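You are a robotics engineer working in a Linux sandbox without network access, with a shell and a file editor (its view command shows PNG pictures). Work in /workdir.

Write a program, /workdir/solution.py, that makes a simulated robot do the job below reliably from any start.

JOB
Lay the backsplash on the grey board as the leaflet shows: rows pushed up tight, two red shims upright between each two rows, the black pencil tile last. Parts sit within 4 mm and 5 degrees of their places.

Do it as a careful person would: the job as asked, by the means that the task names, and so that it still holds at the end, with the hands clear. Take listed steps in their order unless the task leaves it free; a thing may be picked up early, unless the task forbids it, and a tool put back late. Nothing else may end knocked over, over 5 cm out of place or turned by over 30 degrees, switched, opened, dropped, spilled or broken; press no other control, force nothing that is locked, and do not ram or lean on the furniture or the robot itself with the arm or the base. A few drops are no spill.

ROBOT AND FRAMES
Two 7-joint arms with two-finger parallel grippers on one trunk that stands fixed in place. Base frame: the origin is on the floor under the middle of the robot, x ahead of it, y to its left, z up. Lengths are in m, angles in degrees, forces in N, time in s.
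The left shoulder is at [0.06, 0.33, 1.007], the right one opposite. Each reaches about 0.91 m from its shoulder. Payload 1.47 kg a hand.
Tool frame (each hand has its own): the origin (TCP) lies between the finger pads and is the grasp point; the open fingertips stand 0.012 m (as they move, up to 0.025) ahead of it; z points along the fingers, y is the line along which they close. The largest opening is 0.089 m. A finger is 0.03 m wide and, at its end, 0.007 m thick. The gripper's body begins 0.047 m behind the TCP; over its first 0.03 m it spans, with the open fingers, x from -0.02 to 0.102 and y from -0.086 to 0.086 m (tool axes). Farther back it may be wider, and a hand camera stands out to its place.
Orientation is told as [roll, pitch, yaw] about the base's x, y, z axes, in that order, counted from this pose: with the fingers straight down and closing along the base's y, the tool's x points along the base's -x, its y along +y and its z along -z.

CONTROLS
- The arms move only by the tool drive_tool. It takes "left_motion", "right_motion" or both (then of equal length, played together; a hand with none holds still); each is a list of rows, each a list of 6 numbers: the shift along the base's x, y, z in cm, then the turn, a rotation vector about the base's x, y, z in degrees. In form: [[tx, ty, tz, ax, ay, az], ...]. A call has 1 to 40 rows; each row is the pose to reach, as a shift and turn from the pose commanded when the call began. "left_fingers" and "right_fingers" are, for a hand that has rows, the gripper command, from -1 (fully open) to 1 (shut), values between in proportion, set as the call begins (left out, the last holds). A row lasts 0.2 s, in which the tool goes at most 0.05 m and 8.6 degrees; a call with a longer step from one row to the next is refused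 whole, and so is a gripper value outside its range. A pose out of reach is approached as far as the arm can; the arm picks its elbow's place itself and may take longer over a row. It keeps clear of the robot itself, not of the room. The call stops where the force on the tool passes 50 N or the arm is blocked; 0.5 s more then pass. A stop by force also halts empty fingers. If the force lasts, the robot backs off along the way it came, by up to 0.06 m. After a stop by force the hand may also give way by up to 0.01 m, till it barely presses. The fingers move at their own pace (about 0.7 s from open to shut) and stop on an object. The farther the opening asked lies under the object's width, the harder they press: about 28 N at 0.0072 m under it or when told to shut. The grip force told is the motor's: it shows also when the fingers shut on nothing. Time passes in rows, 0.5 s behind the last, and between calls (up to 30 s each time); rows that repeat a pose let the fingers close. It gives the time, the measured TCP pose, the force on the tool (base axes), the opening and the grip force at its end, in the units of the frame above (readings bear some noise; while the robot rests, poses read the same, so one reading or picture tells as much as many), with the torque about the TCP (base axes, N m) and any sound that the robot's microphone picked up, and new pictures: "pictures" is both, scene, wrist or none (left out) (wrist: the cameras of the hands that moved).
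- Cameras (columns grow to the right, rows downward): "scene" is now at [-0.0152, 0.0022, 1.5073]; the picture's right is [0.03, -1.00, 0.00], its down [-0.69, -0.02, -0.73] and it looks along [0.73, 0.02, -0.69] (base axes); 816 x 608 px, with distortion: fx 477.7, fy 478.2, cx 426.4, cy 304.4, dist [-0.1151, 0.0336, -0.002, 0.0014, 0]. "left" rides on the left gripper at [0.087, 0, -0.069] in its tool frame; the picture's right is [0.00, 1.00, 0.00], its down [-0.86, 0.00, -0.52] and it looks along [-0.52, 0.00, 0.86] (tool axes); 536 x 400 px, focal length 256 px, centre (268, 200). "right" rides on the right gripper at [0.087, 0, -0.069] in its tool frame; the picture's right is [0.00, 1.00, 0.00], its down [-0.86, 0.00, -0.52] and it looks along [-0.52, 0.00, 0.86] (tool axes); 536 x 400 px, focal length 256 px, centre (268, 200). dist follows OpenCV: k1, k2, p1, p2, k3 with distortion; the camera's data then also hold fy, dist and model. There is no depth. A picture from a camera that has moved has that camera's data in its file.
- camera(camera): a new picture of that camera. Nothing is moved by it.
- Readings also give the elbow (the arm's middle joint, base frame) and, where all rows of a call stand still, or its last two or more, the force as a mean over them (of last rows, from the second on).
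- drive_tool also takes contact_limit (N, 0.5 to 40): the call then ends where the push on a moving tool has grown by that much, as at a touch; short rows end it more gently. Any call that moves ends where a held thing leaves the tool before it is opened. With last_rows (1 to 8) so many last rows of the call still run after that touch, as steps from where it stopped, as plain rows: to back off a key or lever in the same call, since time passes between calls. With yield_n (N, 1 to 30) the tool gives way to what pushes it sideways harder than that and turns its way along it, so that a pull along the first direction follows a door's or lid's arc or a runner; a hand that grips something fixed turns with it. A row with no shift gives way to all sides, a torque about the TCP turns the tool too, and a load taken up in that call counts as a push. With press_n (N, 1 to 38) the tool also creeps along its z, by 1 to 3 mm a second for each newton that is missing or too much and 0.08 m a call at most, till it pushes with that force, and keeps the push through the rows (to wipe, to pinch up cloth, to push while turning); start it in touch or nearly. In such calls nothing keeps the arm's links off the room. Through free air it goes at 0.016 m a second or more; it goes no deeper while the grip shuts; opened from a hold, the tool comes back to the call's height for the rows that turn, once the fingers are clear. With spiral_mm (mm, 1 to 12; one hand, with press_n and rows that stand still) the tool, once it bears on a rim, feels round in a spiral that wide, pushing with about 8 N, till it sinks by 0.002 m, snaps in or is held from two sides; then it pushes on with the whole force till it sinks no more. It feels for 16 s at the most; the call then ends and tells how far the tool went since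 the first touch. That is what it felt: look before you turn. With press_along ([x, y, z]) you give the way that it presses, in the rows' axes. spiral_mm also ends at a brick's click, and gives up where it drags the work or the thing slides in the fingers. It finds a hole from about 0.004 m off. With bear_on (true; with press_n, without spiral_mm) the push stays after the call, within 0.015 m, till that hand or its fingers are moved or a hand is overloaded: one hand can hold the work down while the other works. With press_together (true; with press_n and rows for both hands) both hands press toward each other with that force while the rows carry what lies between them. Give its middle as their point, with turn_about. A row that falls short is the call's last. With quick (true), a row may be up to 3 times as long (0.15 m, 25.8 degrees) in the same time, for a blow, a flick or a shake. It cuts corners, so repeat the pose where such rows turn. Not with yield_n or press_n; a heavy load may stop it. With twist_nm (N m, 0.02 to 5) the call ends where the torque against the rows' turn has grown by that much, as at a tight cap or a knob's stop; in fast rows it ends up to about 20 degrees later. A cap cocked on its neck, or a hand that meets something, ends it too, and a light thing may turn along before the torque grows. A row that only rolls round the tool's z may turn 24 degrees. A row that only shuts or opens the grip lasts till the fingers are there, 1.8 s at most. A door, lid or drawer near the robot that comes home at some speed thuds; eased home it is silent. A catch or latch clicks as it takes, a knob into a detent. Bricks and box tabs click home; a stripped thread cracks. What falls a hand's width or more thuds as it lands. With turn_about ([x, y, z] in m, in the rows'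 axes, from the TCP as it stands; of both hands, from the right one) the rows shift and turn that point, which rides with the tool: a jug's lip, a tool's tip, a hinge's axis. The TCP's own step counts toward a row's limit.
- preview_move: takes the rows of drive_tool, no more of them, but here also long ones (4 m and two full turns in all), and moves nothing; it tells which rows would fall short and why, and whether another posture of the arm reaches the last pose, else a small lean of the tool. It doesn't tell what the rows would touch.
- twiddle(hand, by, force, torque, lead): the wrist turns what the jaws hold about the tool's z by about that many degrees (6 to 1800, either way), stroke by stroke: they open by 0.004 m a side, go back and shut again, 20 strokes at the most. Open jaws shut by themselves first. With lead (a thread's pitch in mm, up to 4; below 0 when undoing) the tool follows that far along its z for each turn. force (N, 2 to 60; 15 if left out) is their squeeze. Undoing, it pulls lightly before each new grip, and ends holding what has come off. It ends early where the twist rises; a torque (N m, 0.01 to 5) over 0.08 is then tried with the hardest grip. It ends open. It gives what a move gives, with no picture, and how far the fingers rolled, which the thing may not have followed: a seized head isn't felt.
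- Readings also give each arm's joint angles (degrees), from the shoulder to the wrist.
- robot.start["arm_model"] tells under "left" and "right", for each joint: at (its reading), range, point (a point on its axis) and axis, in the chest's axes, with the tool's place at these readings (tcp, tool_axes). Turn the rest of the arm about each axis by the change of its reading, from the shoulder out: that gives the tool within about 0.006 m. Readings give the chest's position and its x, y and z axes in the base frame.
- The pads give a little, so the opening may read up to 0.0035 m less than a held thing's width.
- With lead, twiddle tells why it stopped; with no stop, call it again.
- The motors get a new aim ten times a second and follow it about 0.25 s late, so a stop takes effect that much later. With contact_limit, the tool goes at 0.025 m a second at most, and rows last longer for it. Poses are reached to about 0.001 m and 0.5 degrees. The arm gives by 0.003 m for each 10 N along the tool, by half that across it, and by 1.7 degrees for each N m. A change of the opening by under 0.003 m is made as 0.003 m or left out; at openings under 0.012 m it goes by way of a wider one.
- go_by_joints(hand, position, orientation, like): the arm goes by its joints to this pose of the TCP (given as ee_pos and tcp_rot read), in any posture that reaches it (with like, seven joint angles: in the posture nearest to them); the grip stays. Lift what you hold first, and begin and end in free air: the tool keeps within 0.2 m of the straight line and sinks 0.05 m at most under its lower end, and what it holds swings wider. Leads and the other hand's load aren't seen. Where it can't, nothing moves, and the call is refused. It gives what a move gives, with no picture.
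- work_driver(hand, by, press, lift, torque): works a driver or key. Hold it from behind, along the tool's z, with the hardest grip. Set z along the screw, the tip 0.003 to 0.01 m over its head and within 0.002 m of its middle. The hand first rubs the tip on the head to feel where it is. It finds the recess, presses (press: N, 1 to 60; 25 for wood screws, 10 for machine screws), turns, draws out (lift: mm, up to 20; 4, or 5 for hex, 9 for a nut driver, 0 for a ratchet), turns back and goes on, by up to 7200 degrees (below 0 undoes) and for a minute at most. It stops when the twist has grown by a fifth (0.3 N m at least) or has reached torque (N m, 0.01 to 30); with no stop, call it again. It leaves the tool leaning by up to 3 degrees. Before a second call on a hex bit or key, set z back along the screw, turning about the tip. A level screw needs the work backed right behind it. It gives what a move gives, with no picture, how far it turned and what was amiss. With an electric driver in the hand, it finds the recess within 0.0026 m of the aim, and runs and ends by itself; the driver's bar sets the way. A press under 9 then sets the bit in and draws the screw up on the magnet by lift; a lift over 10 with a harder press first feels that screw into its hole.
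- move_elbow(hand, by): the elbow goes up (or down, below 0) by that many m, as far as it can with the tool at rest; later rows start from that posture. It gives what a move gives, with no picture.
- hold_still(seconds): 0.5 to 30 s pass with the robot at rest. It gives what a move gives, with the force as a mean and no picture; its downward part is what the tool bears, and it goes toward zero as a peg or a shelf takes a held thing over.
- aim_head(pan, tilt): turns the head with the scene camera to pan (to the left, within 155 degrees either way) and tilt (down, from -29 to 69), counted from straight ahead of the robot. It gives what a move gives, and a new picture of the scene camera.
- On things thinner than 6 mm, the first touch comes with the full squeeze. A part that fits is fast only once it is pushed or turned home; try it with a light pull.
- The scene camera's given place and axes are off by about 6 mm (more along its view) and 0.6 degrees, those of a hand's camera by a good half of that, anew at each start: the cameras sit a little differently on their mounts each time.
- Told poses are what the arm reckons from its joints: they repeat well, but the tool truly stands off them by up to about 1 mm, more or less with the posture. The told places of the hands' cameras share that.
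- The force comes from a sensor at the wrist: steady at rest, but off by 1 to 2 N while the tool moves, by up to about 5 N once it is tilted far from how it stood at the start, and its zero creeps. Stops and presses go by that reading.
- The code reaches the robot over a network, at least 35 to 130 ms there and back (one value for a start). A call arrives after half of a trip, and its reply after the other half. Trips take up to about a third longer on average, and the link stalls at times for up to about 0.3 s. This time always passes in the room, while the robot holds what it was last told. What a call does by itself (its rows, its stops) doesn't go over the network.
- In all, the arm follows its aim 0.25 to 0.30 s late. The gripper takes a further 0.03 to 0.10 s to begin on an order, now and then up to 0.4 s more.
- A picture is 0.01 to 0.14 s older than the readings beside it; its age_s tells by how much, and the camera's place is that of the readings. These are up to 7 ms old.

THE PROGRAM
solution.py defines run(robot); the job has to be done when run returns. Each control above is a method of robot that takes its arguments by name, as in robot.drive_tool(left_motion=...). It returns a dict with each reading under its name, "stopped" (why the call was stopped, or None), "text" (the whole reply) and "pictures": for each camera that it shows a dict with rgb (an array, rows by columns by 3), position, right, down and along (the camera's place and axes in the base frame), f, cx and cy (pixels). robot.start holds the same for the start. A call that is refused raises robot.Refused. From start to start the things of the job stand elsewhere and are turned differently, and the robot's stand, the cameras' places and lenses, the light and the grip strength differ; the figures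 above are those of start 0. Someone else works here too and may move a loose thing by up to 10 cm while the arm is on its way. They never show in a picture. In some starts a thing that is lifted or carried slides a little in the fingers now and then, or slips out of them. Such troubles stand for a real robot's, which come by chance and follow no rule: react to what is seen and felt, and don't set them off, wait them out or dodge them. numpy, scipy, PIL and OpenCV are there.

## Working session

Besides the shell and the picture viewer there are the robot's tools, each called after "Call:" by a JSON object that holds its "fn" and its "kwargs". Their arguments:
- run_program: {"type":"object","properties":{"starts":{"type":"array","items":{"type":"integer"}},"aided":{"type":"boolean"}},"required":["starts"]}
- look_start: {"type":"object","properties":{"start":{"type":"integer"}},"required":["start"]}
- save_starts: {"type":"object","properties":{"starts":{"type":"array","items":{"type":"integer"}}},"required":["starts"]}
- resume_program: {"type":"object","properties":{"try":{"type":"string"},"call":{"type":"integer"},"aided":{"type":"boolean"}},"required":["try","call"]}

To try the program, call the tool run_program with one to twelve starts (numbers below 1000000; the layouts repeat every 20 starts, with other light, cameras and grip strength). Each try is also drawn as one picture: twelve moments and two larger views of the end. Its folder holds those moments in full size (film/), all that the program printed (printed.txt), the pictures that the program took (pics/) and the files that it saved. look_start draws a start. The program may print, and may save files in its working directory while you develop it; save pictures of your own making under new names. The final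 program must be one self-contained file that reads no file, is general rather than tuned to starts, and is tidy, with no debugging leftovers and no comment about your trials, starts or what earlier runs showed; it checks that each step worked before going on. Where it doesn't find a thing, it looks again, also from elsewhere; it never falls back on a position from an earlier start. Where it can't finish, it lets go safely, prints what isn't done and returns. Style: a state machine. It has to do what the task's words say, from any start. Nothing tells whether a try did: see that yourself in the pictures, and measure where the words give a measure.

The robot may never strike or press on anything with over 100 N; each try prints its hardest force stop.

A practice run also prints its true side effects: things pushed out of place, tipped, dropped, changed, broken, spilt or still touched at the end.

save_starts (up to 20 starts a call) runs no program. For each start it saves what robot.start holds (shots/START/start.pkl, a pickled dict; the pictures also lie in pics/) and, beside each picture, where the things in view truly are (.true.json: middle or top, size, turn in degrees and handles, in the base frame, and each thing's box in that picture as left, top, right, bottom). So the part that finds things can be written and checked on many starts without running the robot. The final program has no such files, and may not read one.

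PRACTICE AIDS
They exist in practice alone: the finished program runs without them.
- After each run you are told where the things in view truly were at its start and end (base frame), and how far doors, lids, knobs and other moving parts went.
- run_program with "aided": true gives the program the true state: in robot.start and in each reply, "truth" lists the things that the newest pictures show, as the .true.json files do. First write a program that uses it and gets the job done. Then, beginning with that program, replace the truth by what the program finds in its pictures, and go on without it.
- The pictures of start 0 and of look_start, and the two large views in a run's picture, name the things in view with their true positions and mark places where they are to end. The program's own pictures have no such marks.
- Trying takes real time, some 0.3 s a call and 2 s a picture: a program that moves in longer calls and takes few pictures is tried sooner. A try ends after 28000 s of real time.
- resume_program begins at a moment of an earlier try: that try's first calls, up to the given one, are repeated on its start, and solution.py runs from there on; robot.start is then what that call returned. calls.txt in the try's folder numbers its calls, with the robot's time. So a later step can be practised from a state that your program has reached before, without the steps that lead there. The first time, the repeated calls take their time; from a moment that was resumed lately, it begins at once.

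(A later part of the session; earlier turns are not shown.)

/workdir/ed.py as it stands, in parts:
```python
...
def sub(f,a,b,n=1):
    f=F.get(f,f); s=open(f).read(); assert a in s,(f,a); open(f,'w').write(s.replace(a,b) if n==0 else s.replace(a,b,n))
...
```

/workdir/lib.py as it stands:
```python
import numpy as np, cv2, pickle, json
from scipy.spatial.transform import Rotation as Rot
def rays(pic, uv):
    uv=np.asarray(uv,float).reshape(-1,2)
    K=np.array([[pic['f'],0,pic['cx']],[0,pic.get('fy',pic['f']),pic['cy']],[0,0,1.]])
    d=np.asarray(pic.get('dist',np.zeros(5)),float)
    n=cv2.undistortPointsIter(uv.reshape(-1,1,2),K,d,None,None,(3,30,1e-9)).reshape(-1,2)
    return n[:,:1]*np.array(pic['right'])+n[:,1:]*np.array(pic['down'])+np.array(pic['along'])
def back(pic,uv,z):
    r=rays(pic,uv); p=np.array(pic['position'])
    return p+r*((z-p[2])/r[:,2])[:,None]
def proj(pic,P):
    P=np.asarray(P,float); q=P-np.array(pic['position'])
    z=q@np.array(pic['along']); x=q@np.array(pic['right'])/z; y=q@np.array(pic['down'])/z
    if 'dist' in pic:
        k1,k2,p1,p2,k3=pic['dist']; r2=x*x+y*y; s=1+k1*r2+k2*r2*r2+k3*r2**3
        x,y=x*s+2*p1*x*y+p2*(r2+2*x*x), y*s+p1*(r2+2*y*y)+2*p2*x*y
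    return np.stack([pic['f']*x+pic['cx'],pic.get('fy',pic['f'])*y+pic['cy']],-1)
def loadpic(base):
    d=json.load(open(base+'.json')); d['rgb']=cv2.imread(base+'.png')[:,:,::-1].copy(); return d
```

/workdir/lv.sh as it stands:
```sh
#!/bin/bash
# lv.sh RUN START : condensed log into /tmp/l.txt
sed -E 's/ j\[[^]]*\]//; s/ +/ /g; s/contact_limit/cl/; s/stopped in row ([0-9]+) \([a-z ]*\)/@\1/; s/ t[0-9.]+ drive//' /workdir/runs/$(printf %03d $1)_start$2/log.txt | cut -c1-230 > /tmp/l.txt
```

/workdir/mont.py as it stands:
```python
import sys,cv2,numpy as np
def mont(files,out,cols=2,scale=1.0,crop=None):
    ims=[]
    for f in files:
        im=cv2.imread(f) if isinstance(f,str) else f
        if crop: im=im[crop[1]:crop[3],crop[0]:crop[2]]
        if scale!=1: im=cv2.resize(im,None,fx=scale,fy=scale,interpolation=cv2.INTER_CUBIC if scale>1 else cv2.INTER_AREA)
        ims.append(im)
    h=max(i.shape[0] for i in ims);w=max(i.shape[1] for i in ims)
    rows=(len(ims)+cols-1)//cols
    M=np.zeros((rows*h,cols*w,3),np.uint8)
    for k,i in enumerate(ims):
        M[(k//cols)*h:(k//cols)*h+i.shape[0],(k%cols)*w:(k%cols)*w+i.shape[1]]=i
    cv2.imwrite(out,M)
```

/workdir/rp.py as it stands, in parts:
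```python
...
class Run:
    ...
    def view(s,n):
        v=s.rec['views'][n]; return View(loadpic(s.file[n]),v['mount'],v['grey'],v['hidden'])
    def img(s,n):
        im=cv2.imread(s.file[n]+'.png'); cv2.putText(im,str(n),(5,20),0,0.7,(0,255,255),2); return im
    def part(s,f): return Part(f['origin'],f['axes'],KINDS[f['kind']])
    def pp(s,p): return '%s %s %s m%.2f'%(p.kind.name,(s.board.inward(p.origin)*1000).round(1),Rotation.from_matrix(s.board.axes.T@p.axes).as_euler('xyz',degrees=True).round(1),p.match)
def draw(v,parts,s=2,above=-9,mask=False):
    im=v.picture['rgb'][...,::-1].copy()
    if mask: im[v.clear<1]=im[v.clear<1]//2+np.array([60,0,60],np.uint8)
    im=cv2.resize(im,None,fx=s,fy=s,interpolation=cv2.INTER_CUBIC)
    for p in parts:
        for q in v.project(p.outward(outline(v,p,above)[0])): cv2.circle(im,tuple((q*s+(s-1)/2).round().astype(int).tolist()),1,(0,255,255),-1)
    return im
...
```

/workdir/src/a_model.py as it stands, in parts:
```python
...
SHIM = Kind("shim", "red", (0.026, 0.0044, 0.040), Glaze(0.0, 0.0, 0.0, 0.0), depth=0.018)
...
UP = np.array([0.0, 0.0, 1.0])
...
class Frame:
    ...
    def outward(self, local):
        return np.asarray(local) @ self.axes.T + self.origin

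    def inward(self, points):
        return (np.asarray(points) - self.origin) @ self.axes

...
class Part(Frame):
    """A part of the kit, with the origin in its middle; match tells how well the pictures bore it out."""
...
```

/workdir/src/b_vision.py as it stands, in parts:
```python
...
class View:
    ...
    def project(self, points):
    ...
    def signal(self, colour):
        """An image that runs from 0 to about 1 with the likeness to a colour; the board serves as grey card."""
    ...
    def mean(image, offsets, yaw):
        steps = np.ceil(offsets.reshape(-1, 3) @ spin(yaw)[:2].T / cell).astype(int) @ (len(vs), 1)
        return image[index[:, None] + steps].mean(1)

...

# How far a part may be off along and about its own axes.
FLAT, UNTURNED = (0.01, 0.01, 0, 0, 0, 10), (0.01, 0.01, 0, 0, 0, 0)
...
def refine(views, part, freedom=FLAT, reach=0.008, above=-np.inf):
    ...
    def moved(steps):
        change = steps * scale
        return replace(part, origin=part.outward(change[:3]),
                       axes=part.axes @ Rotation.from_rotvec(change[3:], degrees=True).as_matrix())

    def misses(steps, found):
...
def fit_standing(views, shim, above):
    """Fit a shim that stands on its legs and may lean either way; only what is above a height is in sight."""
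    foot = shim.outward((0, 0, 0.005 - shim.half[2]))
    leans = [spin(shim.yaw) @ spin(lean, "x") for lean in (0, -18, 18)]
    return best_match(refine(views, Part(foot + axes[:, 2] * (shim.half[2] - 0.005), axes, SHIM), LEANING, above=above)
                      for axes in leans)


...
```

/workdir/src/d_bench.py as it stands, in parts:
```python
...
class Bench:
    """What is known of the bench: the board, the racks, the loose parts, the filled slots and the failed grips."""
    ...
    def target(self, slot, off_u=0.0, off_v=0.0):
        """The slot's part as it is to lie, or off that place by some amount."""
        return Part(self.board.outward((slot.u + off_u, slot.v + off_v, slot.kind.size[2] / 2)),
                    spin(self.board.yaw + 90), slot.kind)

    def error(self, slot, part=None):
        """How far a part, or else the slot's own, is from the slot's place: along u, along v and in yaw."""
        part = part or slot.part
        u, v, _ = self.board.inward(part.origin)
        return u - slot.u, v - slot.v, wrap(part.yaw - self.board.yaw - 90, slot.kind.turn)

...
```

View /workdir/v/a.png

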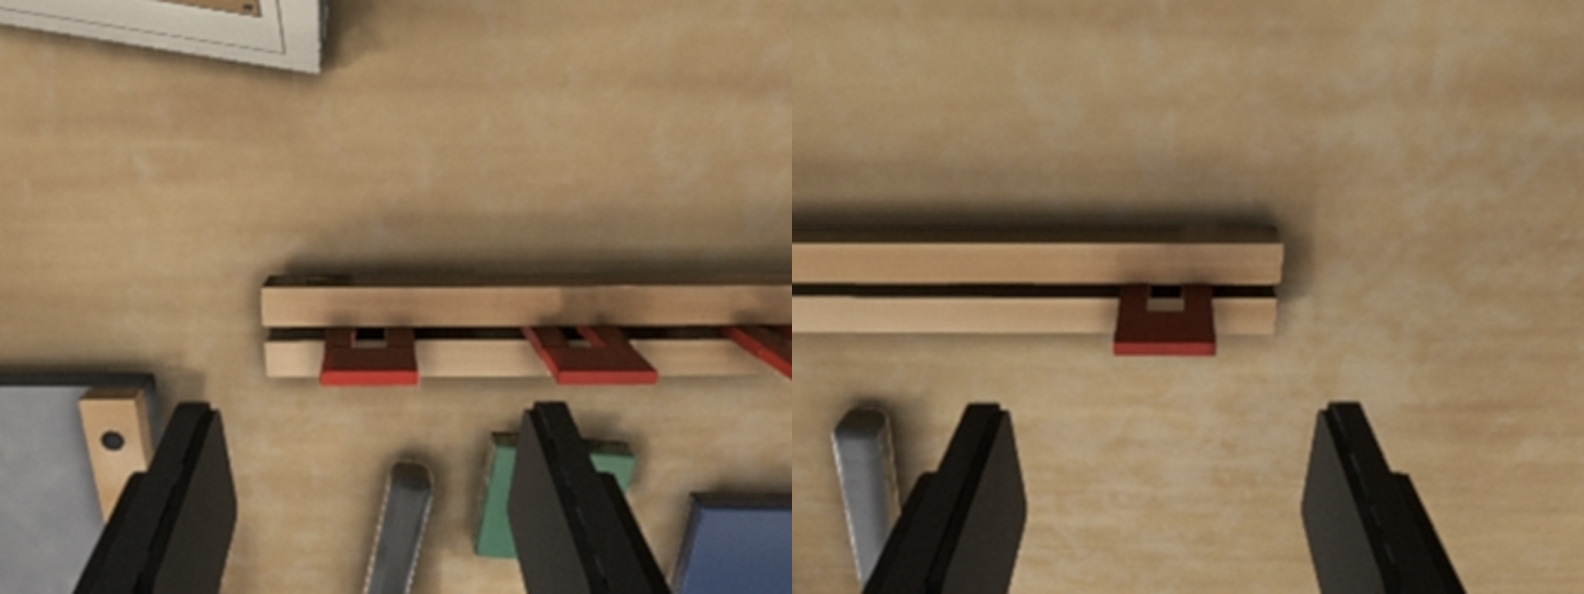

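```bash
cd /workdir && ./lv.sh 16 15; a=$(grep -n '#349 ' /tmp/l.txt | cut -d: -f1); b=$(grep -n '#412 ' /tmp/l.txt | cut -d: -f1); sed -n "${a},${b}p" /tmp/l.txt | grep -v "^CHOOSE" | grep -v "^ #.* n[0-9]* .*w0.0[0-9]* $" | cut -c1-170
```

```text
 #351 r n7 uvh[126.5 -82.1 22.3] rot[ -0.3 0.1 -179.2] F[ 0.3 -0.2 0. ] w0.0700 cl=4.0 
 #352 r n18 uvh[118.6 -82.8 22.4] rot[ -0.3 0.5 -179.2] F[ 0.9 -0.2 0. ] w0.0700 cl=5.0 @17: TOUCH
 laid white tile uvh [ 79.4 -82.3 5. ] rpy [ 0. 0. 90.] m0.90 err [0. 0.2 0. ]
PUSH [white tile of row 2 at +28 mm]
 #357 l n7 uvh[129.3 27.3 21.8] rot[ 0.2 0.2 -179.7] F[-0.6 0.2 0.1] w0.0704 cl=4.0 
 #358 l n17 uvh[118.4 27.8 22.2] rot[ 0.2 0.2 -179.7] F[-0.5 -0.1 0. ] w0.0704 cl=4.0 
 laid white tile uvh [79.4 27.9 5. ] rpy [ 0. 0. 90.] m0.90 err [0. 0.4 0. ]
CHECK [white tile of row 2 at +28 mm]
 #360 l n5 uvh[194.9 0.5 129.3] rot[ 0.3 10.1 -179.7] F[-0.6 0.2 0.3] w0.0000 PIC 
 #361 l n8 uvh[ 10. 0.3 129.5] rot[ 0.4 15. -179.7] F[-0.5 0. 0.1] w0.0000 PIC 
 TRUE green tile [ 26.1 -28.1 4.9] 90.0 tilt 0
 check white tile uvh [24.1 81.5 5. ] rpy [ 0. 0. 90.] m0.85 err [-0.9 -1. 0. ]
 check green tile uvh [ 25. -28.8 5. ] rpy [ 0. 0. 90.3] m0.79 err [ 0. -1.3 0.3]
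 check blue half tile uvh [ 25.1 -109.5 5. ] rpy [ 0. 0. 90.6] m0.66 err [0.1 0.5 0.6]
 check green half tile uvh [ 82.7 110.3 5. ] rpy [ 0. 0. 89.5] m0.95 err [ 3.3 0.3 -0.5]
 check white tile uvh [77.3 27.7 5. ] rpy [ 0. 0. 90.4] m1.00 err [-2.1 0.2 0.4]
 check white tile uvh [ 79.1 -83.1 5. ] rpy [ 0. 0. 90.6] m1.00 err [-0.3 -0.6 0.6]
 check shim uvh [ 48.9 109.5 20. ] rpy [-22.1 0. 90.2] m1.00 err [-3.3 -0.5 0.2]
 check shim uvh [ 50.8 -116. 20. ] rpy [ 4.4 0. 89.9] m0.90 err [-1.4 -6. -0.1]
PUSH [green half tile of row 2 at +110 mm]
 #364 l n7 uvh[127.6 110. 28.4] rot[ 0.2 0.3 -179.7] F[-0.4 0.1 0.2] w0.0260 cl=4.0 
 #365 l n20 uvh[120.2 110.4 30.3] rot[ 0.4 0.8 -179.6] F[ 8. -0.1 -0.6] w0.0260 cl=13.0 
 laid green half tile uvh [ 80.7 110.3 5. ] rpy [ 0. 0. 90.] m0.90 err [1.3 0.3 0. ]
CENTRE [shim of row 2 at -110 mm]
 #369 r n17 uvh[ 52.3 -116.1 46.1] rot[ -0.1 -0.1 -179.7] F[ 0.3 -0.3 0.1] w0.0400 cl=3.0 
 #371 r n7 uvh[ 52.9 -110. 46.5] rot[ -0.1 -0.1 -179.6] F[ 0.2 0. -0.2] w0.0268 cl=12.0 
INSPECT [shim of row 2 at -110 mm]
 #373 r n5 uvh[ 52.3 -110.4 91.6] rot[ -0.1 -0.1 -179.7] F[ 0.3 -0.3 -0.2] w0.0400 PIC 
 TRUE blue half tile [ 25.9 -110.1 4.9] 90.0 tilt 0
 TRUE tile shim [ 52.9 -111.1 19.9] -90.0 tilt 0
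 #374 r n3 uvh[ 52.1 -110.3 96.5] rot[ -0.1 -0.1 -179.7] F[-0.1 -0.2 -0.1] w0.0560 PIC 
 TRUE blue half tile [ 25.9 -110.1 4.9] 90.0 tilt 0
 TRUE tile shim [ 52.9 -111.1 19.9] -90.0 tilt 0
 laid shim uvh [ 47.8 -110.2 19.4] rpy [11.2 0. 90. ] m1.00 err [-4.4 -0.2 0. ]
CHECK [shim of row 2 at -110 mm]
 #375 r n8 uvh[194.9 0.1 130.2] rot[ -0.2 9.9 -179.6] F[-0.3 -0.1 -0.2] w0.0000 PIC 
 #376 r n8 uvh[ 9.9 -0.2 129.7] rot[ -0.1 14.9 -179.5] F[-0.1 0.2 -0.3] w0.0000 PIC 
 TRUE green tile [ 26.1 -28.1 4.9] 90.0 tilt 0
 check white tile uvh [24. 82.3 5. ] rpy [ 0. 0. 89.9] m0.86 err [-1. -0.2 -0.1]
 check green tile uvh [ 24.4 -27.9 5. ] rpy [ 0. 0. 89.5] m0.78 err [-0.6 -0.4 -0.5]
 check blue half tile uvh [ 24.8 -108.5 5. ] rpy [ 0. 0. 90.6] m0.79 err [-0.2 1.5 0.6]
 check green half tile uvh [ 83.4 109.9 5. ] rpy [ 0. 0. 91.2] m0.94 err [ 4. -0.1 1.2]
 check white tile uvh [76.9 28.5 5. ] rpy [ 0. 0. 90.4] m1.00 err [-2.5 1. 0.4]
 check white tile uvh [ 78.5 -82.1 5. ] rpy [ 0. 0. 90.7] m1.00 err [-0.9 0.4 0.7]
 check shim uvh [ 48.1 110.6 20. ] rpy [-24.2 0. 90.2] m0.90 err [-4.1 0.6 0.2]
 check shim uvh [ 50.5 -112.8 20. ] rpy [ 3.8 0.1 87.3] m1.00 err [-1.7 -2.8 -2.7]
PUSH [green half tile of row 2 at +110 mm]
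 #380 l n7 uvh[128.6 110.2 28. ] rot[ 0.3 0.1 -179.7] F[-0.3 -0.1 0. ] w0.0260 cl=4.0 
 #381 l n21 uvh[120.2 109.8 30.2] rot[ 0.4 0.9 -179.6] F[ 8.3 -0.3 -0.4] w0.0260 cl=17.0 
 laid green half tile uvh [ 80.7 109.9 5. ] rpy [ 0. 0. 90.] m0.90 err [ 1.3 -0.1 0. ]
CENTRE [shim of row 2 at -110 mm]
 #385 r n17 uvh[ 52.1 -112.8 45.9] rot[ -0.2 -0.1 -179.2] F[ 0. 0. -0.2] w0.0400 cl=3.0 
 #387 r n4 uvh[ 52.3 -110.1 47. ] rot[ -0.2 0. -179.3] F[-0.1 -0.1 -0.3] w0.0268 cl=12.0 
INSPECT [shim of row 2 at -110 mm]
 #389 r n5 uvh[ 52.6 -109.8 91.6] rot[ -0.2 0. -179.3] F[-0.2 0.1 -0.5] w0.0400 PIC 
 TRUE blue half tile [ 25.9 -110.1 4.9] 90.0 tilt 0
 TRUE tile shim [ 52.9 -111.1 19.9] -89.0 tilt 0
 #390 r n3 uvh[ 52.3 -109.9 96.4] rot[ -0.2 0. -179.3] F[-0.4 -0.2 -0.2] w0.0560 PIC 
 TRUE blue half tile [ 25.9 -110.1 4.9] 90.0 tilt 0
 TRUE tile shim [ 52.9 -111.1 19.9] -89.0 tilt 0
 laid shim uvh [ 48.8 -110.5 20. ] rpy [ 9.4 -0. 90. ] m1.00 err [-3.4 -0.5 0. ]
CHECK [shim of row 2 at -110 mm]
 #391 r n8 uvh[195.1 -0.2 130. ] rot[ -0.2 10. -179.4] F[ 0.1 -0.2 0. ] w0.0000 PIC 
 #392 r n8 uvh[ 9.7 -0.1 130. ] rot[ 0.2 14.9 -179.2] F[ 0.2 0.2 -0.3] w0.0000 PIC 
 TRUE green tile [ 26.1 -28.1 4.9] 90.0 tilt 0
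 check white tile uvh [24.1 82. 5. ] rpy [ 0. 0. 90.2] m0.85 err [-0.9 -0.5 0.2]
 check green tile uvh [ 24.5 -28. 5. ] rpy [ 0. 0. 89.7] m0.78 err [-0.5 -0.5 -0.3]
 check blue half tile uvh [ 25.1 -108.5 5. ] rpy [ 0. 0. 90.7] m0.80 err [0.1 1.5 0.7]
 check green half tile uvh [ 81.9 110.1 5. ] rpy [ 0. 0. 90.1] m0.99 err [2.5 0.1 0.1]
 check white tile uvh [76.9 28.2 5. ] rpy [ 0. 0. 90.5] m1.00 err [-2.5 0.7 0.5]
 check white tile uvh [ 78.7 -82.1 5. ] rpy [ 0. 0. 90.7] m1.00 err [-0.7 0.4 0.7]
 check shim uvh [ 49. 111.8 20. ] rpy [-19.8 0. 90.1] m0.98 err [-3.2 1.8 0.1]
 check shim uvh [ 50.9 -112.3 20. ] rpy [ 3.5 0.1 88. ] m1.00 err [-1.3 -2.3 -2. ]
CENTRE [shim of row 2 at -110 mm]
 #394 r n17 uvh[ 52.5 -112.2 46. ] rot[ -0.3 -0.2 -179.3] F[ 0.2 -0.1 -0.3] w0.0400 cl=3.0 
 #396 r n4 uvh[ 51.9 -109.8 46.2] rot[ -0.3 -0.2 -179.3] F[-0.1 -0.2 0.2] w0.0268 cl=12.0 
INSPECT [shim of row 2 at -110 mm]
 #398 r n5 uvh[ 52. -109.5 91.6] rot[ -0.3 -0.1 -179.3] F[-0.1 -0.1 -0.6] w0.0400 PIC 
 TRUE blue half tile [ 25.9 -110.1 4.9] 90.0 tilt 0
 TRUE tile shim [ 52.9 -111.1 19.9] -90.0 tilt 0
 #399 r n3 uvh[ 51.7 -110.4 95.8] rot[ -0.3 -0.2 -179.3] F[-0.3 0. -0.2] w0.0560 PIC 
 TRUE blue half tile [ 25.9 -110.1 4.9] 90.0 tilt 0
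 TRUE tile shim [ 52.9 -111.1 19.9] -90.0 tilt 0
 laid shim uvh [ 47.8 -109.9 20. ] rpy [12.5 -0. 90. ] m1.00 err [-4.4 0.1 0. ]
CHECK [shim of row 2 at -110 mm]
 #400 r n8 uvh[194.8 0.7 129.3] rot[ 0.1 9.8 -179.3] F[ 0.1 0.1 -0.2] w0.0000 PIC 
 #401 r n8 uvh[ 10. 0.1 130.3] rot[ -0.2 15. -179.3] F[ 0. -0.3 -0.1] w0.0000 PIC 
 TRUE green tile [ 26.1 -28.1 4.9] 90.0 tilt 0
 check white tile uvh [24. 81.9 5. ] rpy [ 0. 0. 89.8] m0.85 err [-1. -0.6 -0.2]
 check green tile uvh [ 24.4 -27.7 5. ] rpy [ 0. 0. 90.] m0.77 err [-0.6 -0.2 -0. ]
 check blue half tile uvh [ 24.8 -108.3 5. ] rpy [ 0. 0. 90.6] m0.80 err [-0.2 1.7 0.6]
 check green half tile uvh [ 81.9 109.9 5. ] rpy [ 0. 0. 89.4] m0.98 err [ 2.5 -0.1 -0.6]
 check white tile uvh [76.6 28.3 5. ] rpy [ 0. 0. 90.4] m1.00 err [-2.8 0.8 0.4]
 check white tile uvh [ 78.5 -81.8 5. ] rpy [ 0. 0. 90.8] m1.00 err [-0.9 0.7 0.8]
 check shim uvh [ 48.8 111.8 20. ] rpy [-19.6 0. 90.1] m0.95 err [-3.4 1.8 0.1]
 check shim uvh [ 50.6 -111.7 20. ] rpy [ 3.8 0.1 87.5] m1.00 err [-1.6 -1.7 -2.5]
SHIFT [white tile of row 2 at +28 mm]
 #406 l n16 uvh[76.9 28.5 35. ] rot[ 0.4 0.1 -179.2] F[-0.6 -0.2 0. ] w0.0128 cl=3.0 @13: TOUCH
 #407 l n5 uvh[80.1 26.2 34.8] rot[ 0.4 0.1 -179.3] F[-2.5 -0.3 4.2] w0.0128 press_n=5 
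INSPECT [white tile of row 2 at +28 mm]
 #409 l n5 uvh[ 80.3 27.6 110.3] rot[ 0.5 0.2 -179.2] F[-0.7 -0.2 0.1] w0.0128 PIC 
 TRUE white tile [81.3 24.8 4.9] -90.0 tilt 0
 laid white tile uvh [79.3 25.3 5. ] rpy [ 0. 0. 90.5] m1.00 err [-0.1 -2.2 0.5]
PUSH [white tile of row 2 at +28 mm]
 #412 l n7 uvh[124. 27.5 21.9] rot[ 0.4 0.1 -179.7] F[-0.6 -0.1 0.3] w0.0700 cl=4.0 
```

```bash
cd /workdir && a=$(grep -n '#290 ' /tmp/l.txt | cut -d: -f1); b=$(grep -n '#349 ' /tmp/l.txt | cut -d: -f1); sed -n "${a},${b}p" /tmp/l.txt | grep -v "^CHOOSE" | grep -v "^ #.* n[0-9]* .*w0.0[0-9]* $" | grep -v "check .* tile" | cut -c1-190; python3 - <<'E'
from rp import *
R=Run('16.15')
mont([cv2.resize(R.img(n),None,fx=1.5,fy=1.5) for n in (360,361)],'v/a.png',2)
for n in (360,361,375,376):
  print(n,[(t['name'],(R.board.inward(t['centre'])*1000).round(1),t['yaw'],t['tilt']) for t in R.rec['views'][n]['truth'] if 'shim' in t['name']])
E
```

```text
 #292 r n7 uvh[130.7 -82.4 21.9] rot[ -0.3 -0.1 -179.6] F[ 0. 0.2 -0.2] w0.0696 cl=4.0 
 #293 r n16 uvh[121.9 -82.3 22.2] rot[ -0.3 0. -179.6] F[ 0. -0.1 0. ] w0.0700 cl=4.0 
 laid white tile uvh [ 82.4 -82.7 5. ] rpy [ 0. 0. 90.] m0.90 err [ 3. -0.2 0. ]
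APPROACH [shim of row 2 at -110 mm]
 #295 r n9 uvh[ 293.9 -227.7 91.4] rot[ -0.1 10. -179.4] F[0.1 0. 0.1] w0.0560 PIC 
 TRUE tile shim [ 295.6 -228.8 12.9] -90.0 tilt 0
 seen shim uvh [ 294.8 -227.4 13. ] rpy [ 0. 0. 90.] m1.00 ('right', array([90.2, 0. , 0. ]), 0.018)
GRIP [shim of row 2 at -110 mm]
 #297 r n10 uvh[ 295.1 -227. 40.2] rot[ -0.1 0.1 -89.5] F[ 0. 0. -0.1] w0.0156 cl=4.0 
CARRY [shim of row 2 at -110 mm]
 SETBACK TEST drop of shim
RECOVER [shim of row 2 at -110 mm]
SEEK [shim of row 2 at -110 mm]
 #303 camera
 #304 r n15 uvh[ 69.8 -122.9 99.9] rot[ 0.1 28.1 -179.5] F[ 0.3 -0.1 0. ] w0.0888 PIC 
 TRUE tile shim [ 63.9 -117.2 29.9] -90.0 tilt 0
 #305 r n6 uvh[-10.2 -38.2 100.4] rot[ 0.2 28.2 -179.5] F[ 0.1 -0.2 -0.1] w0.0888 PIC 
 #306 r n8 uvh[ -9.9 -207.8 99.7] rot[ 0.1 28.1 -179.6] F[-0.2 -0.1 0. ] w0.0888 PIC 
 examined [ 85. -123. -0.] -> ('shim uvh [ 63. -118.2 28.7] rpy [ 2. -1.5 -89.9] m0.76', (0.026, 0.0044, 0.04)) | TRUE blue half tile [ 25.9 -110.1 4.9] y90 t0.0; tile shim [ 63.9 -117.2 29.
APPROACH [None]
 #307 r n7 uvh[ 63.5 -118.1 105.3] rot[ -0.1 0. -179.3] F[-0.2 -0.2 0.3] w0.0555 PIC 
 TRUE tile shim [ 63.9 -117.2 29.9] -90.0 tilt 0
 seen shim uvh [ 62.5 -117.5 28.6] rpy [ 2. -1.5 -89.9] m1.00 ('right', array([90.3, -1.5, 2. ]), 0.018)
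GRIP [None]
 #309 r n10 uvh[ 61.7 -116.5 55.6] rot[ 1.8 -1.7 -89.3] F[-0.1 -0.1 0.2] w0.0156 cl=4.0 
PARK [None]
 #313 r n27 uvh[ 123.3 -250.1 35.2] rot[ -0.1 -0.4 -179.4] F[-0.2 -0.4 0.2] w0.0044 cl=3.0 @20: TOUCH
CHECK [None]
 #316 r n11 uvh[195. 0.7 129.7] rot[ 0.1 9.9 -179.4] F[ 0.3 0. -0.1] w0.0000 PIC 
 #317 r n8 uvh[ 9.7 -0.3 130. ] rot[ -0.2 14.9 -179.5] F[0.3 0. 0.1] w0.0000 PIC 
 TRUE green tile [ 26.1 -28.1 4.9] 90.0 tilt 0
APPROACH [shim of row 2 at +110 mm]
 #318 r n19 uvh[ 123.3 -249.6 84.9] rot[ -0.2 0.1 -89.2] F[0.1 0.1 0.3] w0.0560 PIC 
 TRUE tile shim [ 124.5 -251.3 8.9] -180.0 tilt 1
 seen shim uvh [ 124.3 -248.7 9. ] rpy [0. 0. 0.] m1.00 ('right', array([0.2, 0. , 0. ]), 0.018)
GRIP [shim of row 2 at +110 mm]
 #320 r n10 uvh[ 124.4 -248.7 35.9] rot[ -0.3 0. -179.5] F[-0.3 -0.2 -0.1] w0.0152 cl=4.0 
CARRY [shim of row 2 at +110 mm]
SET_DOWN [shim of row 2 at +110 mm]
 #325 r n11 uvh[ 53.2 110.2 50.3] rot[ -0.1 0. -89.5] F[ 0. -0.2 -0.1] w0.0044 cl=3.0 
 #326 r n13 uvh[ 53.5 110.4 47.4] rot[ -0.1 0. -89.5] F[ 0.1 -0.3 0.4] w0.0044 cl=3.0 @7: TOUCH
INSPECT [shim of row 2 at +110 mm]
 #328 r n5 uvh[ 52.9 109.8 92.3] rot[ 0. 0. -89.5] F[ 0. -0.2 0.2] w0.0260 PIC 
 TRUE green half tile [ 82.5 109.8 4.9] -90.0 tilt 0
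 TRUE tile shim [ 51.5 108.9 19.9] -90.0 tilt 9
 #329 r n19 uvh[ 53.7 110. 95.9] rot[ -0.2 -0.1 -179.5] F[ 0. 0. -0.2] w0.0560 PIC 
 TRUE green half tile [ 82.5 109.8 4.9] -90.0 tilt 0
 TRUE tile shim [ 51.5 108.9 19.9] -90.0 tilt 9
 laid shim uvh [ 51.5 110.4 20.1] rpy [-8.4 -0.5 88. ] m1.00 err [-0.7 0.4 -2. ]
PUSH [green half tile of row 2 at +110 mm]
 #333 l n7 uvh[125.1 109.8 28.3] rot[ 0.2 0.1 -179.7] F[-0.3 0. -0.2] w0.0264 cl=4.0 
 #334 l n16 uvh[120.1 110. 30.3] rot[ 0.4 0.9 -179.8] F[ 8.1 -0.3 -1. ] w0.0264 cl=9.0 
 laid green half tile uvh [ 80.6 111.3 5. ] rpy [ 0. 0. 90.] m0.90 err [1.2 1.3 0. ]
APPROACH [shim of row 2 at -110 mm]
 #337 r n17 uvh[ 294.6 -290. 91.3] rot[ 0.1 9.8 -179.6] F[ 0.3 -0.2 0. ] w0.0560 PIC 
 TRUE tile shim [ 295.4 -290.8 12.9] -90.0 tilt 0
 seen shim uvh [ 294.8 -289.5 13. ] rpy [ 0. 0. 90.] m1.00 ('right', array([90.2, 0. , 0. ]), 0.018)
GRIP [shim of row 2 at -110 mm]
 #339 r n10 uvh[ 294.7 -289.4 40. ] rot[ -0.1 0.1 -89.5] F[-0.3 -0.8 -0.2] w0.0159 cl=4.0 
CARRY [shim of row 2 at -110 mm]
SET_DOWN [shim of row 2 at -110 mm]
 #344 r n11 uvh[ 53.5 -109.7 49.9] rot[ -0.3 0. -89.4] F[-0.2 0. 0.3] w0.0044 cl=3.0 
 #345 r n12 uvh[ 53.6 -109.7 46.6] rot[ -0.3 0. -89.4] F[-0.2 -0.6 0.8] w0.0044 cl=3.0 @7: TOUCH
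INSPECT [shim of row 2 at -110 mm]
 #347 r n5 uvh[ 53.3 -109.8 91.5] rot[ -0.1 0.1 -89.4] F[-0.3 -0.2 -0.2] w0.0260 PIC 
 TRUE blue half tile [ 25.9 -110.1 4.9] 90.0 tilt 0
 TRUE tile shim [ 49.9 -111.1 18.9] -90.0 tilt 19
 #348 r n19 uvh[ 53.7 -110.1 96.4] rot[ -0.2 0.2 -179.2] F[ 0.1 -0.2 0.1] w0.0560 PIC 
 TRUE blue half tile [ 25.9 -110.1 4.9] 90.0 tilt 0
 TRUE tile shim [ 49.9 -111.1 18.9] -90.0 tilt 19
 laid shim uvh [ 48.8 -109.5 19.3] rpy [-16.8 -0. 90. ] m0.94 err [-3.4 0.5 -0. ]
PUSH [white tile of row 2 at -82 mm]
360 [('tile shim', array([297.2, 351.2,  12.9]), -90.0, 0), ('tile shim', array([ 49.5, 109.9,  18.9]), -90.0, 23), ('tile shim', array([297. , 289.2,  12.9]), -90.0, 0), ('tile shim', array([  52.9, -111.1,   19.9]), -90.0, 0)]
361 [('tile shim', array([297.2, 351.2,  12.9]), -90.0, 0), ('tile shim', array([ 49.5, 109.9,  18.9]), -90.0, 23), ('tile shim', array([297. , 289.2,  12.9]), -90.0, 0), ('tile shim', array([  52.9, -111.1,   19.9]), -90.0, 0)]
375 [('tile shim', array([297.2, 351.2,  12.9]), -90.0, 0), ('tile shim', array([ 49.5, 109.9,  18.9]), -89.0, 26), ('tile shim', array([297. , 289.2,  12.9]), -90.0, 0), ('tile shim', array([  52.9, -111.1,   19.9]), -90.0, 0)]
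376 [('tile shim', array([297.2, 351.2,  12.9]), -90.0, 0), ('tile shim', array([ 49.5, 109.9,  18.9]), -89.0, 26), ('tile shim', array([297. , 289.2,  12.9]), -90.0, 0), ('tile shim', array([  52.9, -111.1,   19.9]), -90.0, 0)]
```

View /workdir/v/a.png

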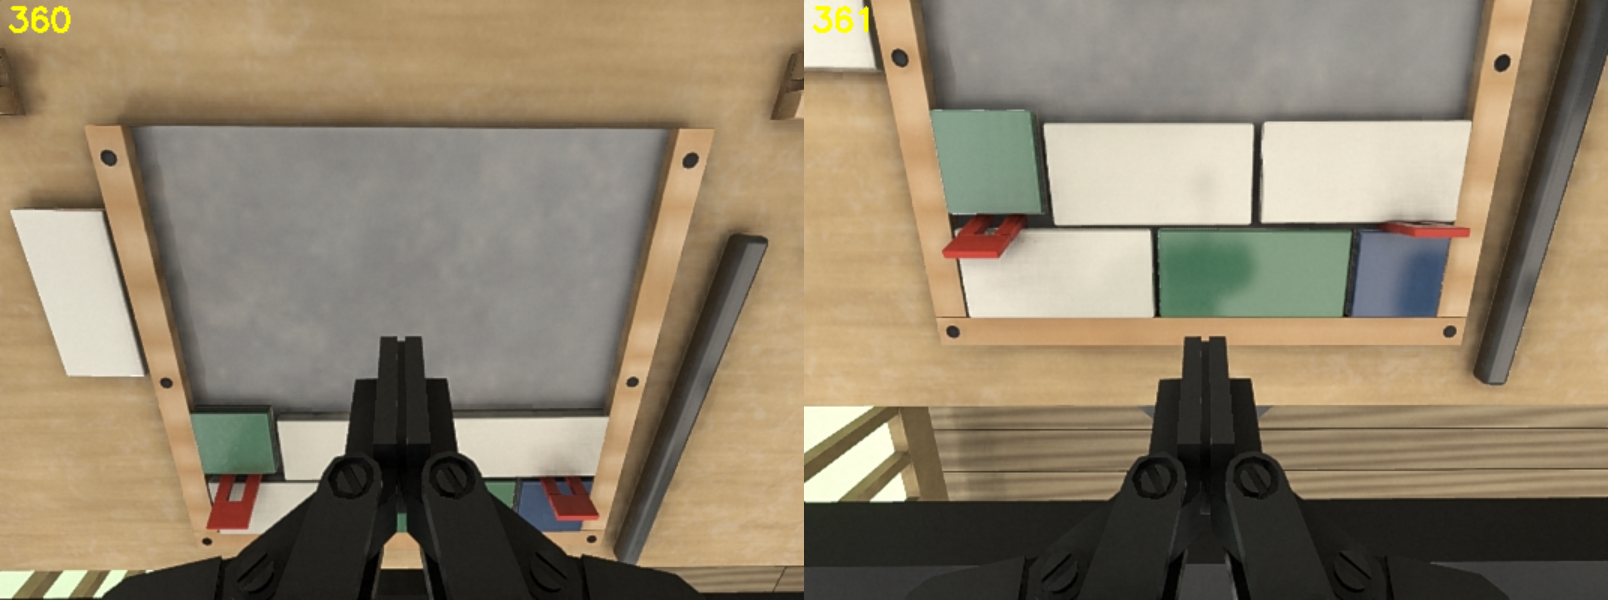

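```bash
cd /workdir && python3 - <<'E'
from rp import *
R=Run('16.15')
for n in (329,337,347,360,375,391,400,409):
  print(n,[(t['name'][:7],(R.board.inward(t['centre'])*1000).round(1).tolist(),t['yaw'],t['tilt']) for t in R.rec['views'][n]['truth'] if 0.04<R.board.inward(t['centre'])[0]<0.1 and 0.05<R.board.inward(t['centre'])[1]<0.13])
# all runs: true shim tilt at inspect and at next check
import glob,collections
for d in sorted(glob.glob('runs/01[2456]_*')):
    R=Run(d); seq=collections.defaultdict(list)
    for n,v in R.rec['views'].items():
        for t in v['truth']:
            u,vv,h=R.board.inward(t['centre'])*1000
            if 'shim' in t['name'] and 30<u<180 and 95<abs(vv)<125 and 15<h<23:
                k=(int(round((u-52)/54.4)),int(np.sign(vv))); val=int(t['tilt']*np.sign(u-52.2-54.4*k[0]-1))
                if not seq[k] or abs(seq[k][-1]-val)>1: seq[k].append(val)
    print(d[5:],' '.join('%s'%(str(v).replace(' ','')) for k,v in sorted(seq.items())))
E
```

```text
329 [('green h', [82.5, 109.8, 4.9], -90.0, 0), ('tile sh', [51.5, 108.9, 19.9], -90.0, 9)]
337 [('green h', [84.5, 109.8, 4.9], -90.0, 0), ('tile sh', [49.5, 109.9, 18.9], -90.0, 23)]
347 [('green h', [84.5, 109.8, 4.9], -90.0, 0), ('tile sh', [49.5, 109.9, 18.9], -90.0, 23)]
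360 [('green h', [84.5, 109.8, 4.9], -90.0, 0), ('tile sh', [49.5, 109.9, 18.9], -90.0, 23)]
375 [('green h', [85.5, 107.8, 4.9], -88.0, 0), ('tile sh', [49.5, 109.9, 18.9], -89.0, 26)]
391 [('green h', [83.5, 107.8, 4.9], -90.0, 0), ('tile sh', [50.5, 111.9, 18.9], -90.0, 20)]
400 [('green h', [83.5, 107.8, 4.9], -90.0, 0), ('tile sh', [50.5, 111.9, 18.9], -90.0, 20)]
409 [('green h', [83.5, 107.8, 4.9], -90.0, 0), ('tile sh', [50.5, 111.9, 18.9], -90.0, 20)]
012_start21 [-17,0] [-1] [1] [-15,0]
012_start23 [1] [-15,0] [1] [1]
012_start24 [-1] [-17,0] [17,0]
012_start25 [-12,0] [4,0] [-12,0] [1]
012_start26 [-15,0] [-4,0] [-11,0] [1,-1]
012_start27 [-1]
012_start28 [-18,0] [1] [-15,0] [15,0]
012_start29 [-19,0] [-19,0] [-14,0] [-19,0]
014_start7 [20,0] [-22,0] [-21,0]
015_start10 [-1] [0] [-17,0] [-14,0]
015_start11 [-16,0] [0] [0] [6,0]
015_start12 [-10,0] [-14,0] [11,0] [3,0]
015_start13 [-15,0]
015_start14 [-8,0]
015_start7 
016_start13 
016_start14 
016_start15 [-19,0] [-9,-23,-26,-20,2]
016_start16 [1]
016_start17 [22,0] [-17,0]
016_start7 [20,0] [-20,0]
```

```bash
cd /workdir && python3 - <<'E'
from rp import *
R=Run('16.15')
fs=[f for f in R.fits if f['views']==[360,361] and f['kind']=='shim']
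ims=[]
for f in fs[3:]:
    print(R.pp(R.part(f)),'->',R.pp(Part(*f['out'][:2],SHIM,f['out'][2])))
f=max(fs[3:],key=lambda f:f['out'][2])
for p in (R.part(fs[3]),Part(*f['out'][:2],SHIM)):
  for n in (360,361):
    v=R.view(n); im=draw(v,[p],6,f['above']); c=(v.project(p.origin)*6).astype(int)
    ims.append(im[c[1]-150:c[1]+150,c[0]-220:c[0]+220])
for n in (360,361):
    v=R.view(n); im=cv2.resize(cv2.applyColorMap((v.signal('red')*255).astype(np.uint8),cv2.COLORMAP_JET),None,fx=6,fy=6); c=(v.project(p.origin)*6).astype(int)
    ims.append(im[c[1]-150:c[1]+150,c[0]-220:c[0]+220])
mont([ims[i] for i in (0,2,4,1,3,5)],'v/a.png',3)
E
```

```text
shim [  52.2 -109.5   20. ] [ 0.  0. 90.] m0.90 -> shim [  50.8 -116.    20. ] [ 4.4  0.  89.9] m0.90
shim [  47.6 -109.5   19.3] [-18.   0.  90.] m0.90 -> shim [  50.6 -117.    20.3] [ 5.1 -0.  89.9] m0.80
shim [  56.8 -109.5   19.3] [18. -0. 90.] m0.90 -> shim [  51.4 -109.1   21. ] [ 9.7 -0.  90. ] m0.16
```

View /workdir/v/a.png

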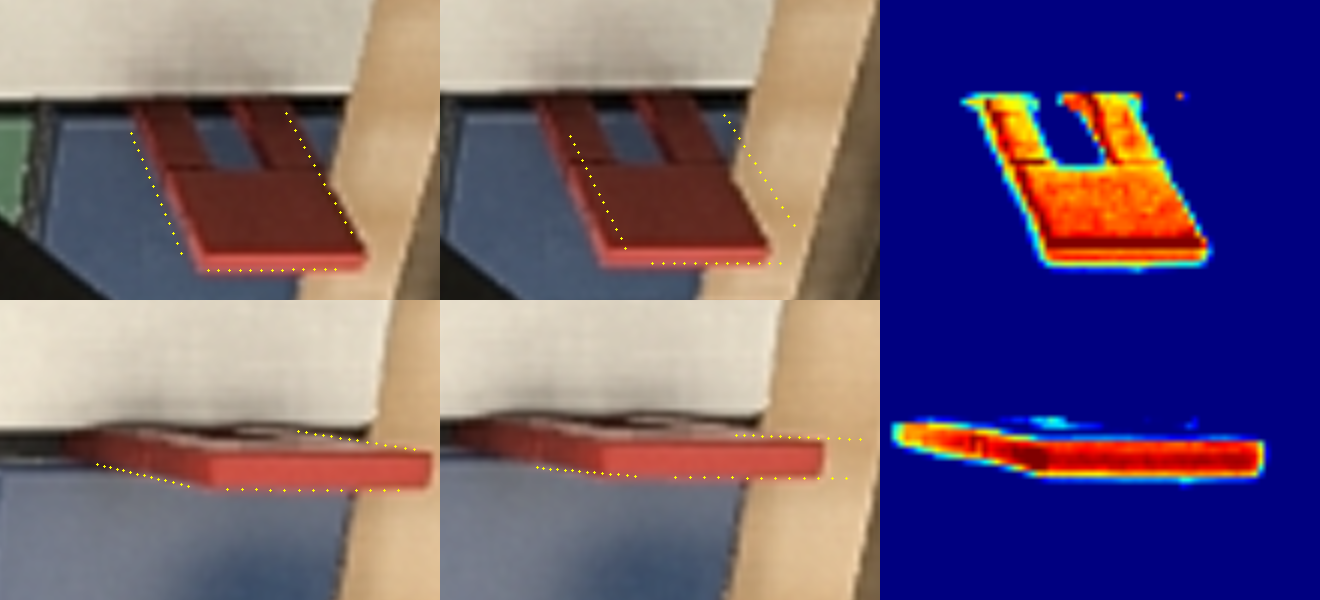

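```bash
cd /workdir && cat ed.py t_chk.py; python3 - <<'E'
from ed import *
sub('B','''        change = steps * scale
        return replace(part, origin=part.outward(change[:3]),
                       axes=part.axes @ Rotation.from_rotvec(change[3:], degrees=True).as_matrix())
''','''        change, foot = steps * scale, -part.half * UP
        turn = Rotation.from_rotvec(change[3:], degrees=True).as_matrix()
        return replace(part, origin=part.outward(change[:3] + foot - turn @ foot), axes=part.axes @ turn)
''')
sub('B','# How far a part may be off along and about its own axes.','# How far a part may be off along and about its own axes; it turns about the middle of its underside.')
E
cat > t_chk2.py <<'E'
from rp import *
import rp, itertools
rows=[]
data=[]
for d in sorted(glob.glob('runs/01[256]_*')):
    R=Run(d); b=Bench(R.board); seen=set()
    pairs=[]
    for f in R.fits:
        if f['state']=='check' and f['kind']=='shim' and tuple(f['views']) not in pairs: pairs.append(tuple(f['views']))
    for p in pairs[:2]+pairs[2:][-2:]:
        if p[0] not in R.file or p[1] not in R.file: continue
        T=[t for t in R.rec['views'][p[0]]['truth'] if 'shim' in t['name']]
        for s in b.slots:
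            if s.kind is SHIM and any(f['views']==list(p) and f['kind']=='shim' and np.linalg.norm(f['origin']-b.target(s).origin)<0.015 for f in R.fits):
                t=[t for t in T if np.linalg.norm(np.array(t['centre'])-b.target(s).origin)<0.012]
                data.append((d,p,s.row,s.v,t[0]['tilt'] if t else 0,(R.board.inward(t[0]['centre'])[1]-s.v)*1000 if t else np.nan,R,b,s))
print(len(data))
cache={}
for name,which,free in (('both',(0,1),(0.008,0.002,0,6,0,0.3)),('far',(0,),(0.008,0.001,0,8,0,0.3)),('far.5',(0,),(0.008,0.0005,0,8,0,0.3))):
    rp.LEANING=free; fit_standing.__globals__['LEANING']=free
    out=[]
    for d,p,row,v,tilt,tv,R,b,s in data:
        vs=[cache.setdefault((d,p[k]),None) or cache.__setitem__((d,p[k]),R.view(p[k])) or cache[(d,p[k])] for k in which]
        r=fit_standing(vs,b.target(s),b.board.origin[2]+0.013)
        lean=np.degrees(np.arcsin(r.axes[:,2]@b.board.axes[:,0]))
        out.append((int(d[5:8]),row,tilt,lean,b.error(s,r)[1]*1000,r.match,b.error(s,r)[0]*1000))
    o=np.array(out)
    for run in ((12,),(15,),(16,)):
        m=np.isin(o[:,0],run)&(o[:,2]<2)
        print(name,run,m.sum(),'lean mean %.1f sd %.1f max %.1f'%(o[m,3].mean(),o[m,3].std(),abs(o[m,3]).max()),'v sd %.2f max %.1f'%(o[m,4].std(),abs(o[m,4]).max()),'match min %.2f'%o[m,5].min(), [round(o[m&(o[:,1]==k),3].mean(),1) for k in (1,2,3) if (m&(o[:,1]==k)).any()])
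    print('  leaning:',o[o[:,2]>=2][:,2:6].round(1).tolist())
E
python3 t_chk2.py
```

```text
F={'A':'src/a_model.py','B':'src/b_vision.py','C':'src/c_arm.py','D':'src/d_bench.py','J':'src/e_job.py','Z':'src/z_dev.py'}
def sub(f,a,b,n=1):
    f=F.get(f,f); s=open(f).read(); assert a in s,(f,a); open(f,'w').write(s.replace(a,b) if n==0 else s.replace(a,b,n))
def between(f,a,b,new):
    f=F.get(f,f); s=open(f).read(); i=s.index(a); j=s.index(b,i) if b else len(s); open(f,'w').write(s[:i]+new+s[j:])
import re,sys,glob,numpy as np
rows=[]
for f in sum([glob.glob(f'runs/{int(r):03d}_*/log.txt') for r in sys.argv[1:]],[]):
    st=None
    for l in open(f):
        if l[0].isupper(): st=l.split()[0]
        m=re.match(r'  (check|laid) (.*) uvh \[(.*?)\] rpy \[(.*?)\] m([\d.]+) err \[(.*?)\]',l)
        if m: rows.append((st,m[2],np.array(m[4].split(),float),float(m[5]),np.array(m[6].split(),float)))
np.set_printoptions(precision=1,suppress=True,linewidth=170)
for st in ('INSPECT','PUSH','CHECK'):
    for k in sorted({r[1] for r in rows}):
        s=[r for r in rows if r[0]==st and r[1]==k]
        if s:
            e=np.array([r[4] for r in s]); t=np.array([r[2][:2] for r in s])
            print(st,'%-16s'%k,len(s),'match min %.2f'%min(r[3] for r in s),'err min',e.min(0),'max',e.max(0),'sd',e.std(0),*(('lean',t.min(0),t.max(0)) if k=='shim' else ()))Traceback (most recent call last):
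  File "/workdir/t_chk2.py", line 11, in <module>
    if p[0] not in R.file or p[1] not in R.file: continue
                             ~^^^
IndexError: tuple index out of range
```

```bash
cd /workdir && sed -i "s/if p\[0\] not in R.file or/if len(p)<2 or p[0] not in R.file or/" t_chk2.py && python3 t_chk2.py
```

```text
81/workdir/t_chk2.py:30: RuntimeWarning: Mean of empty slice.
  print(name,run,m.sum(),'lean mean %.1f sd %.1f max %.1f'%(o[m,3].mean(),o[m,3].std(),abs(o[m,3]).max()),'v sd %.2f max %.1f'%(o[m,4].std(),abs(o[m,4]).max()),'match min %.2f'%o[m,5].min(), [round(o[m&(o[:,1]==k),3].mean(),1) for k in (1,2,3) if (m&(o[:,1]==k)).any()])
numpy/_core/_methods.py:144: RuntimeWarning: invalid value encountered in scalar divide
  ret = ret.dtype.type(ret / rcount)
numpy/_core/_methods.py:222: RuntimeWarning: Degrees of freedom <= 0 for slice
  ret = _var(a, axis=axis, dtype=dtype, out=out, ddof=ddof,
numpy/_core/_methods.py:180: RuntimeWarning: invalid value encountered in divide
  arrmean = um.true_divide(arrmean, div, out=arrmean,
numpy/_core/_methods.py:214: RuntimeWarning: invalid value encountered in scalar divide
  ret = ret.dtype.type(ret / rcount)
Traceback (most recent call last):
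  File "/workdir/t_chk2.py", line 30, in <module>
    print(name,run,m.sum(),'lean mean %.1f sd %.1f max %.1f'%(o[m,3].mean(),o[m,3].std(),abs(o[m,3]).max()),'v sd %.2f max %.1f'%(o[m,4].std(),abs(o[m,4]).max()),'match min %.2f'%o[m,5].min(), [round(o[m&(o[:,1]==k),3].mean(),1) for k in (1,2,3) if (m&(o[:,1]==k)).any()])
                                                                                         ~~~~~~~~~~~~~~~^^
ValueError: zero-size array to reduction operation maximum which has no identity
```

```bash
cd /workdir && sed -i "s/for run in ((12,),(15,),(16,)):/for run in ((15,),(16,)):/" t_chk2.py && python3 t_chk2.py
```

```text
81
both (15,) 58 lean mean 2.3 sd 1.5 max 6.7 v sd 0.82 max 2.3 match min 0.77 [np.float64(2.6), np.float64(1.1), np.float64(2.5)]
both (16,) 19 lean mean 3.2 sd 1.1 max 6.0 v sd 1.76 max 5.2 match min 0.93 [np.float64(3.2)]
  leaning: [[23.0, -21.0, 0.5, 1.0], [26.0, -23.1, 1.8, 0.9], [20.0, -18.7, 2.7, 1.0], [20.0, -19.2, 2.2, 1.0]]
far (15,) 58 lean mean 0.9 sd 2.5 max 11.5 v sd 7.47 max 57.0 match min 0.65 [np.float64(0.3), np.float64(0.5), np.float64(2.9)]
far (16,) 19 lean mean -0.5 sd 1.9 max 5.9 v sd 0.68 max 2.3 match min 0.00 [np.float64(-0.5)]
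  leaning: [[23.0, 0.0, 0.0, 0.0], [26.0, 0.0, 0.0, 0.0], [20.0, 0.0, 0.0, 0.0], [20.0, 0.0, 0.0, 0.0]]
far.5 (15,) 58 lean mean 0.6 sd 2.1 max 10.0 v sd 1.32 max 5.0 match min 0.65 [np.float64(0.4), np.float64(0.3), np.float64(1.5)]
far.5 (16,) 19 lean mean -0.5 sd 1.9 max 6.0 v sd 0.67 max 2.3 match min 0.00 [np.float64(-0.5)]
  leaning: [[23.0, 0.0, 0.0, 0.0], [26.0, 0.0, 0.0, 0.0], [20.0, 0.0, 0.0, 0.0], [20.0, 0.0, 0.0, 0.0]]
```

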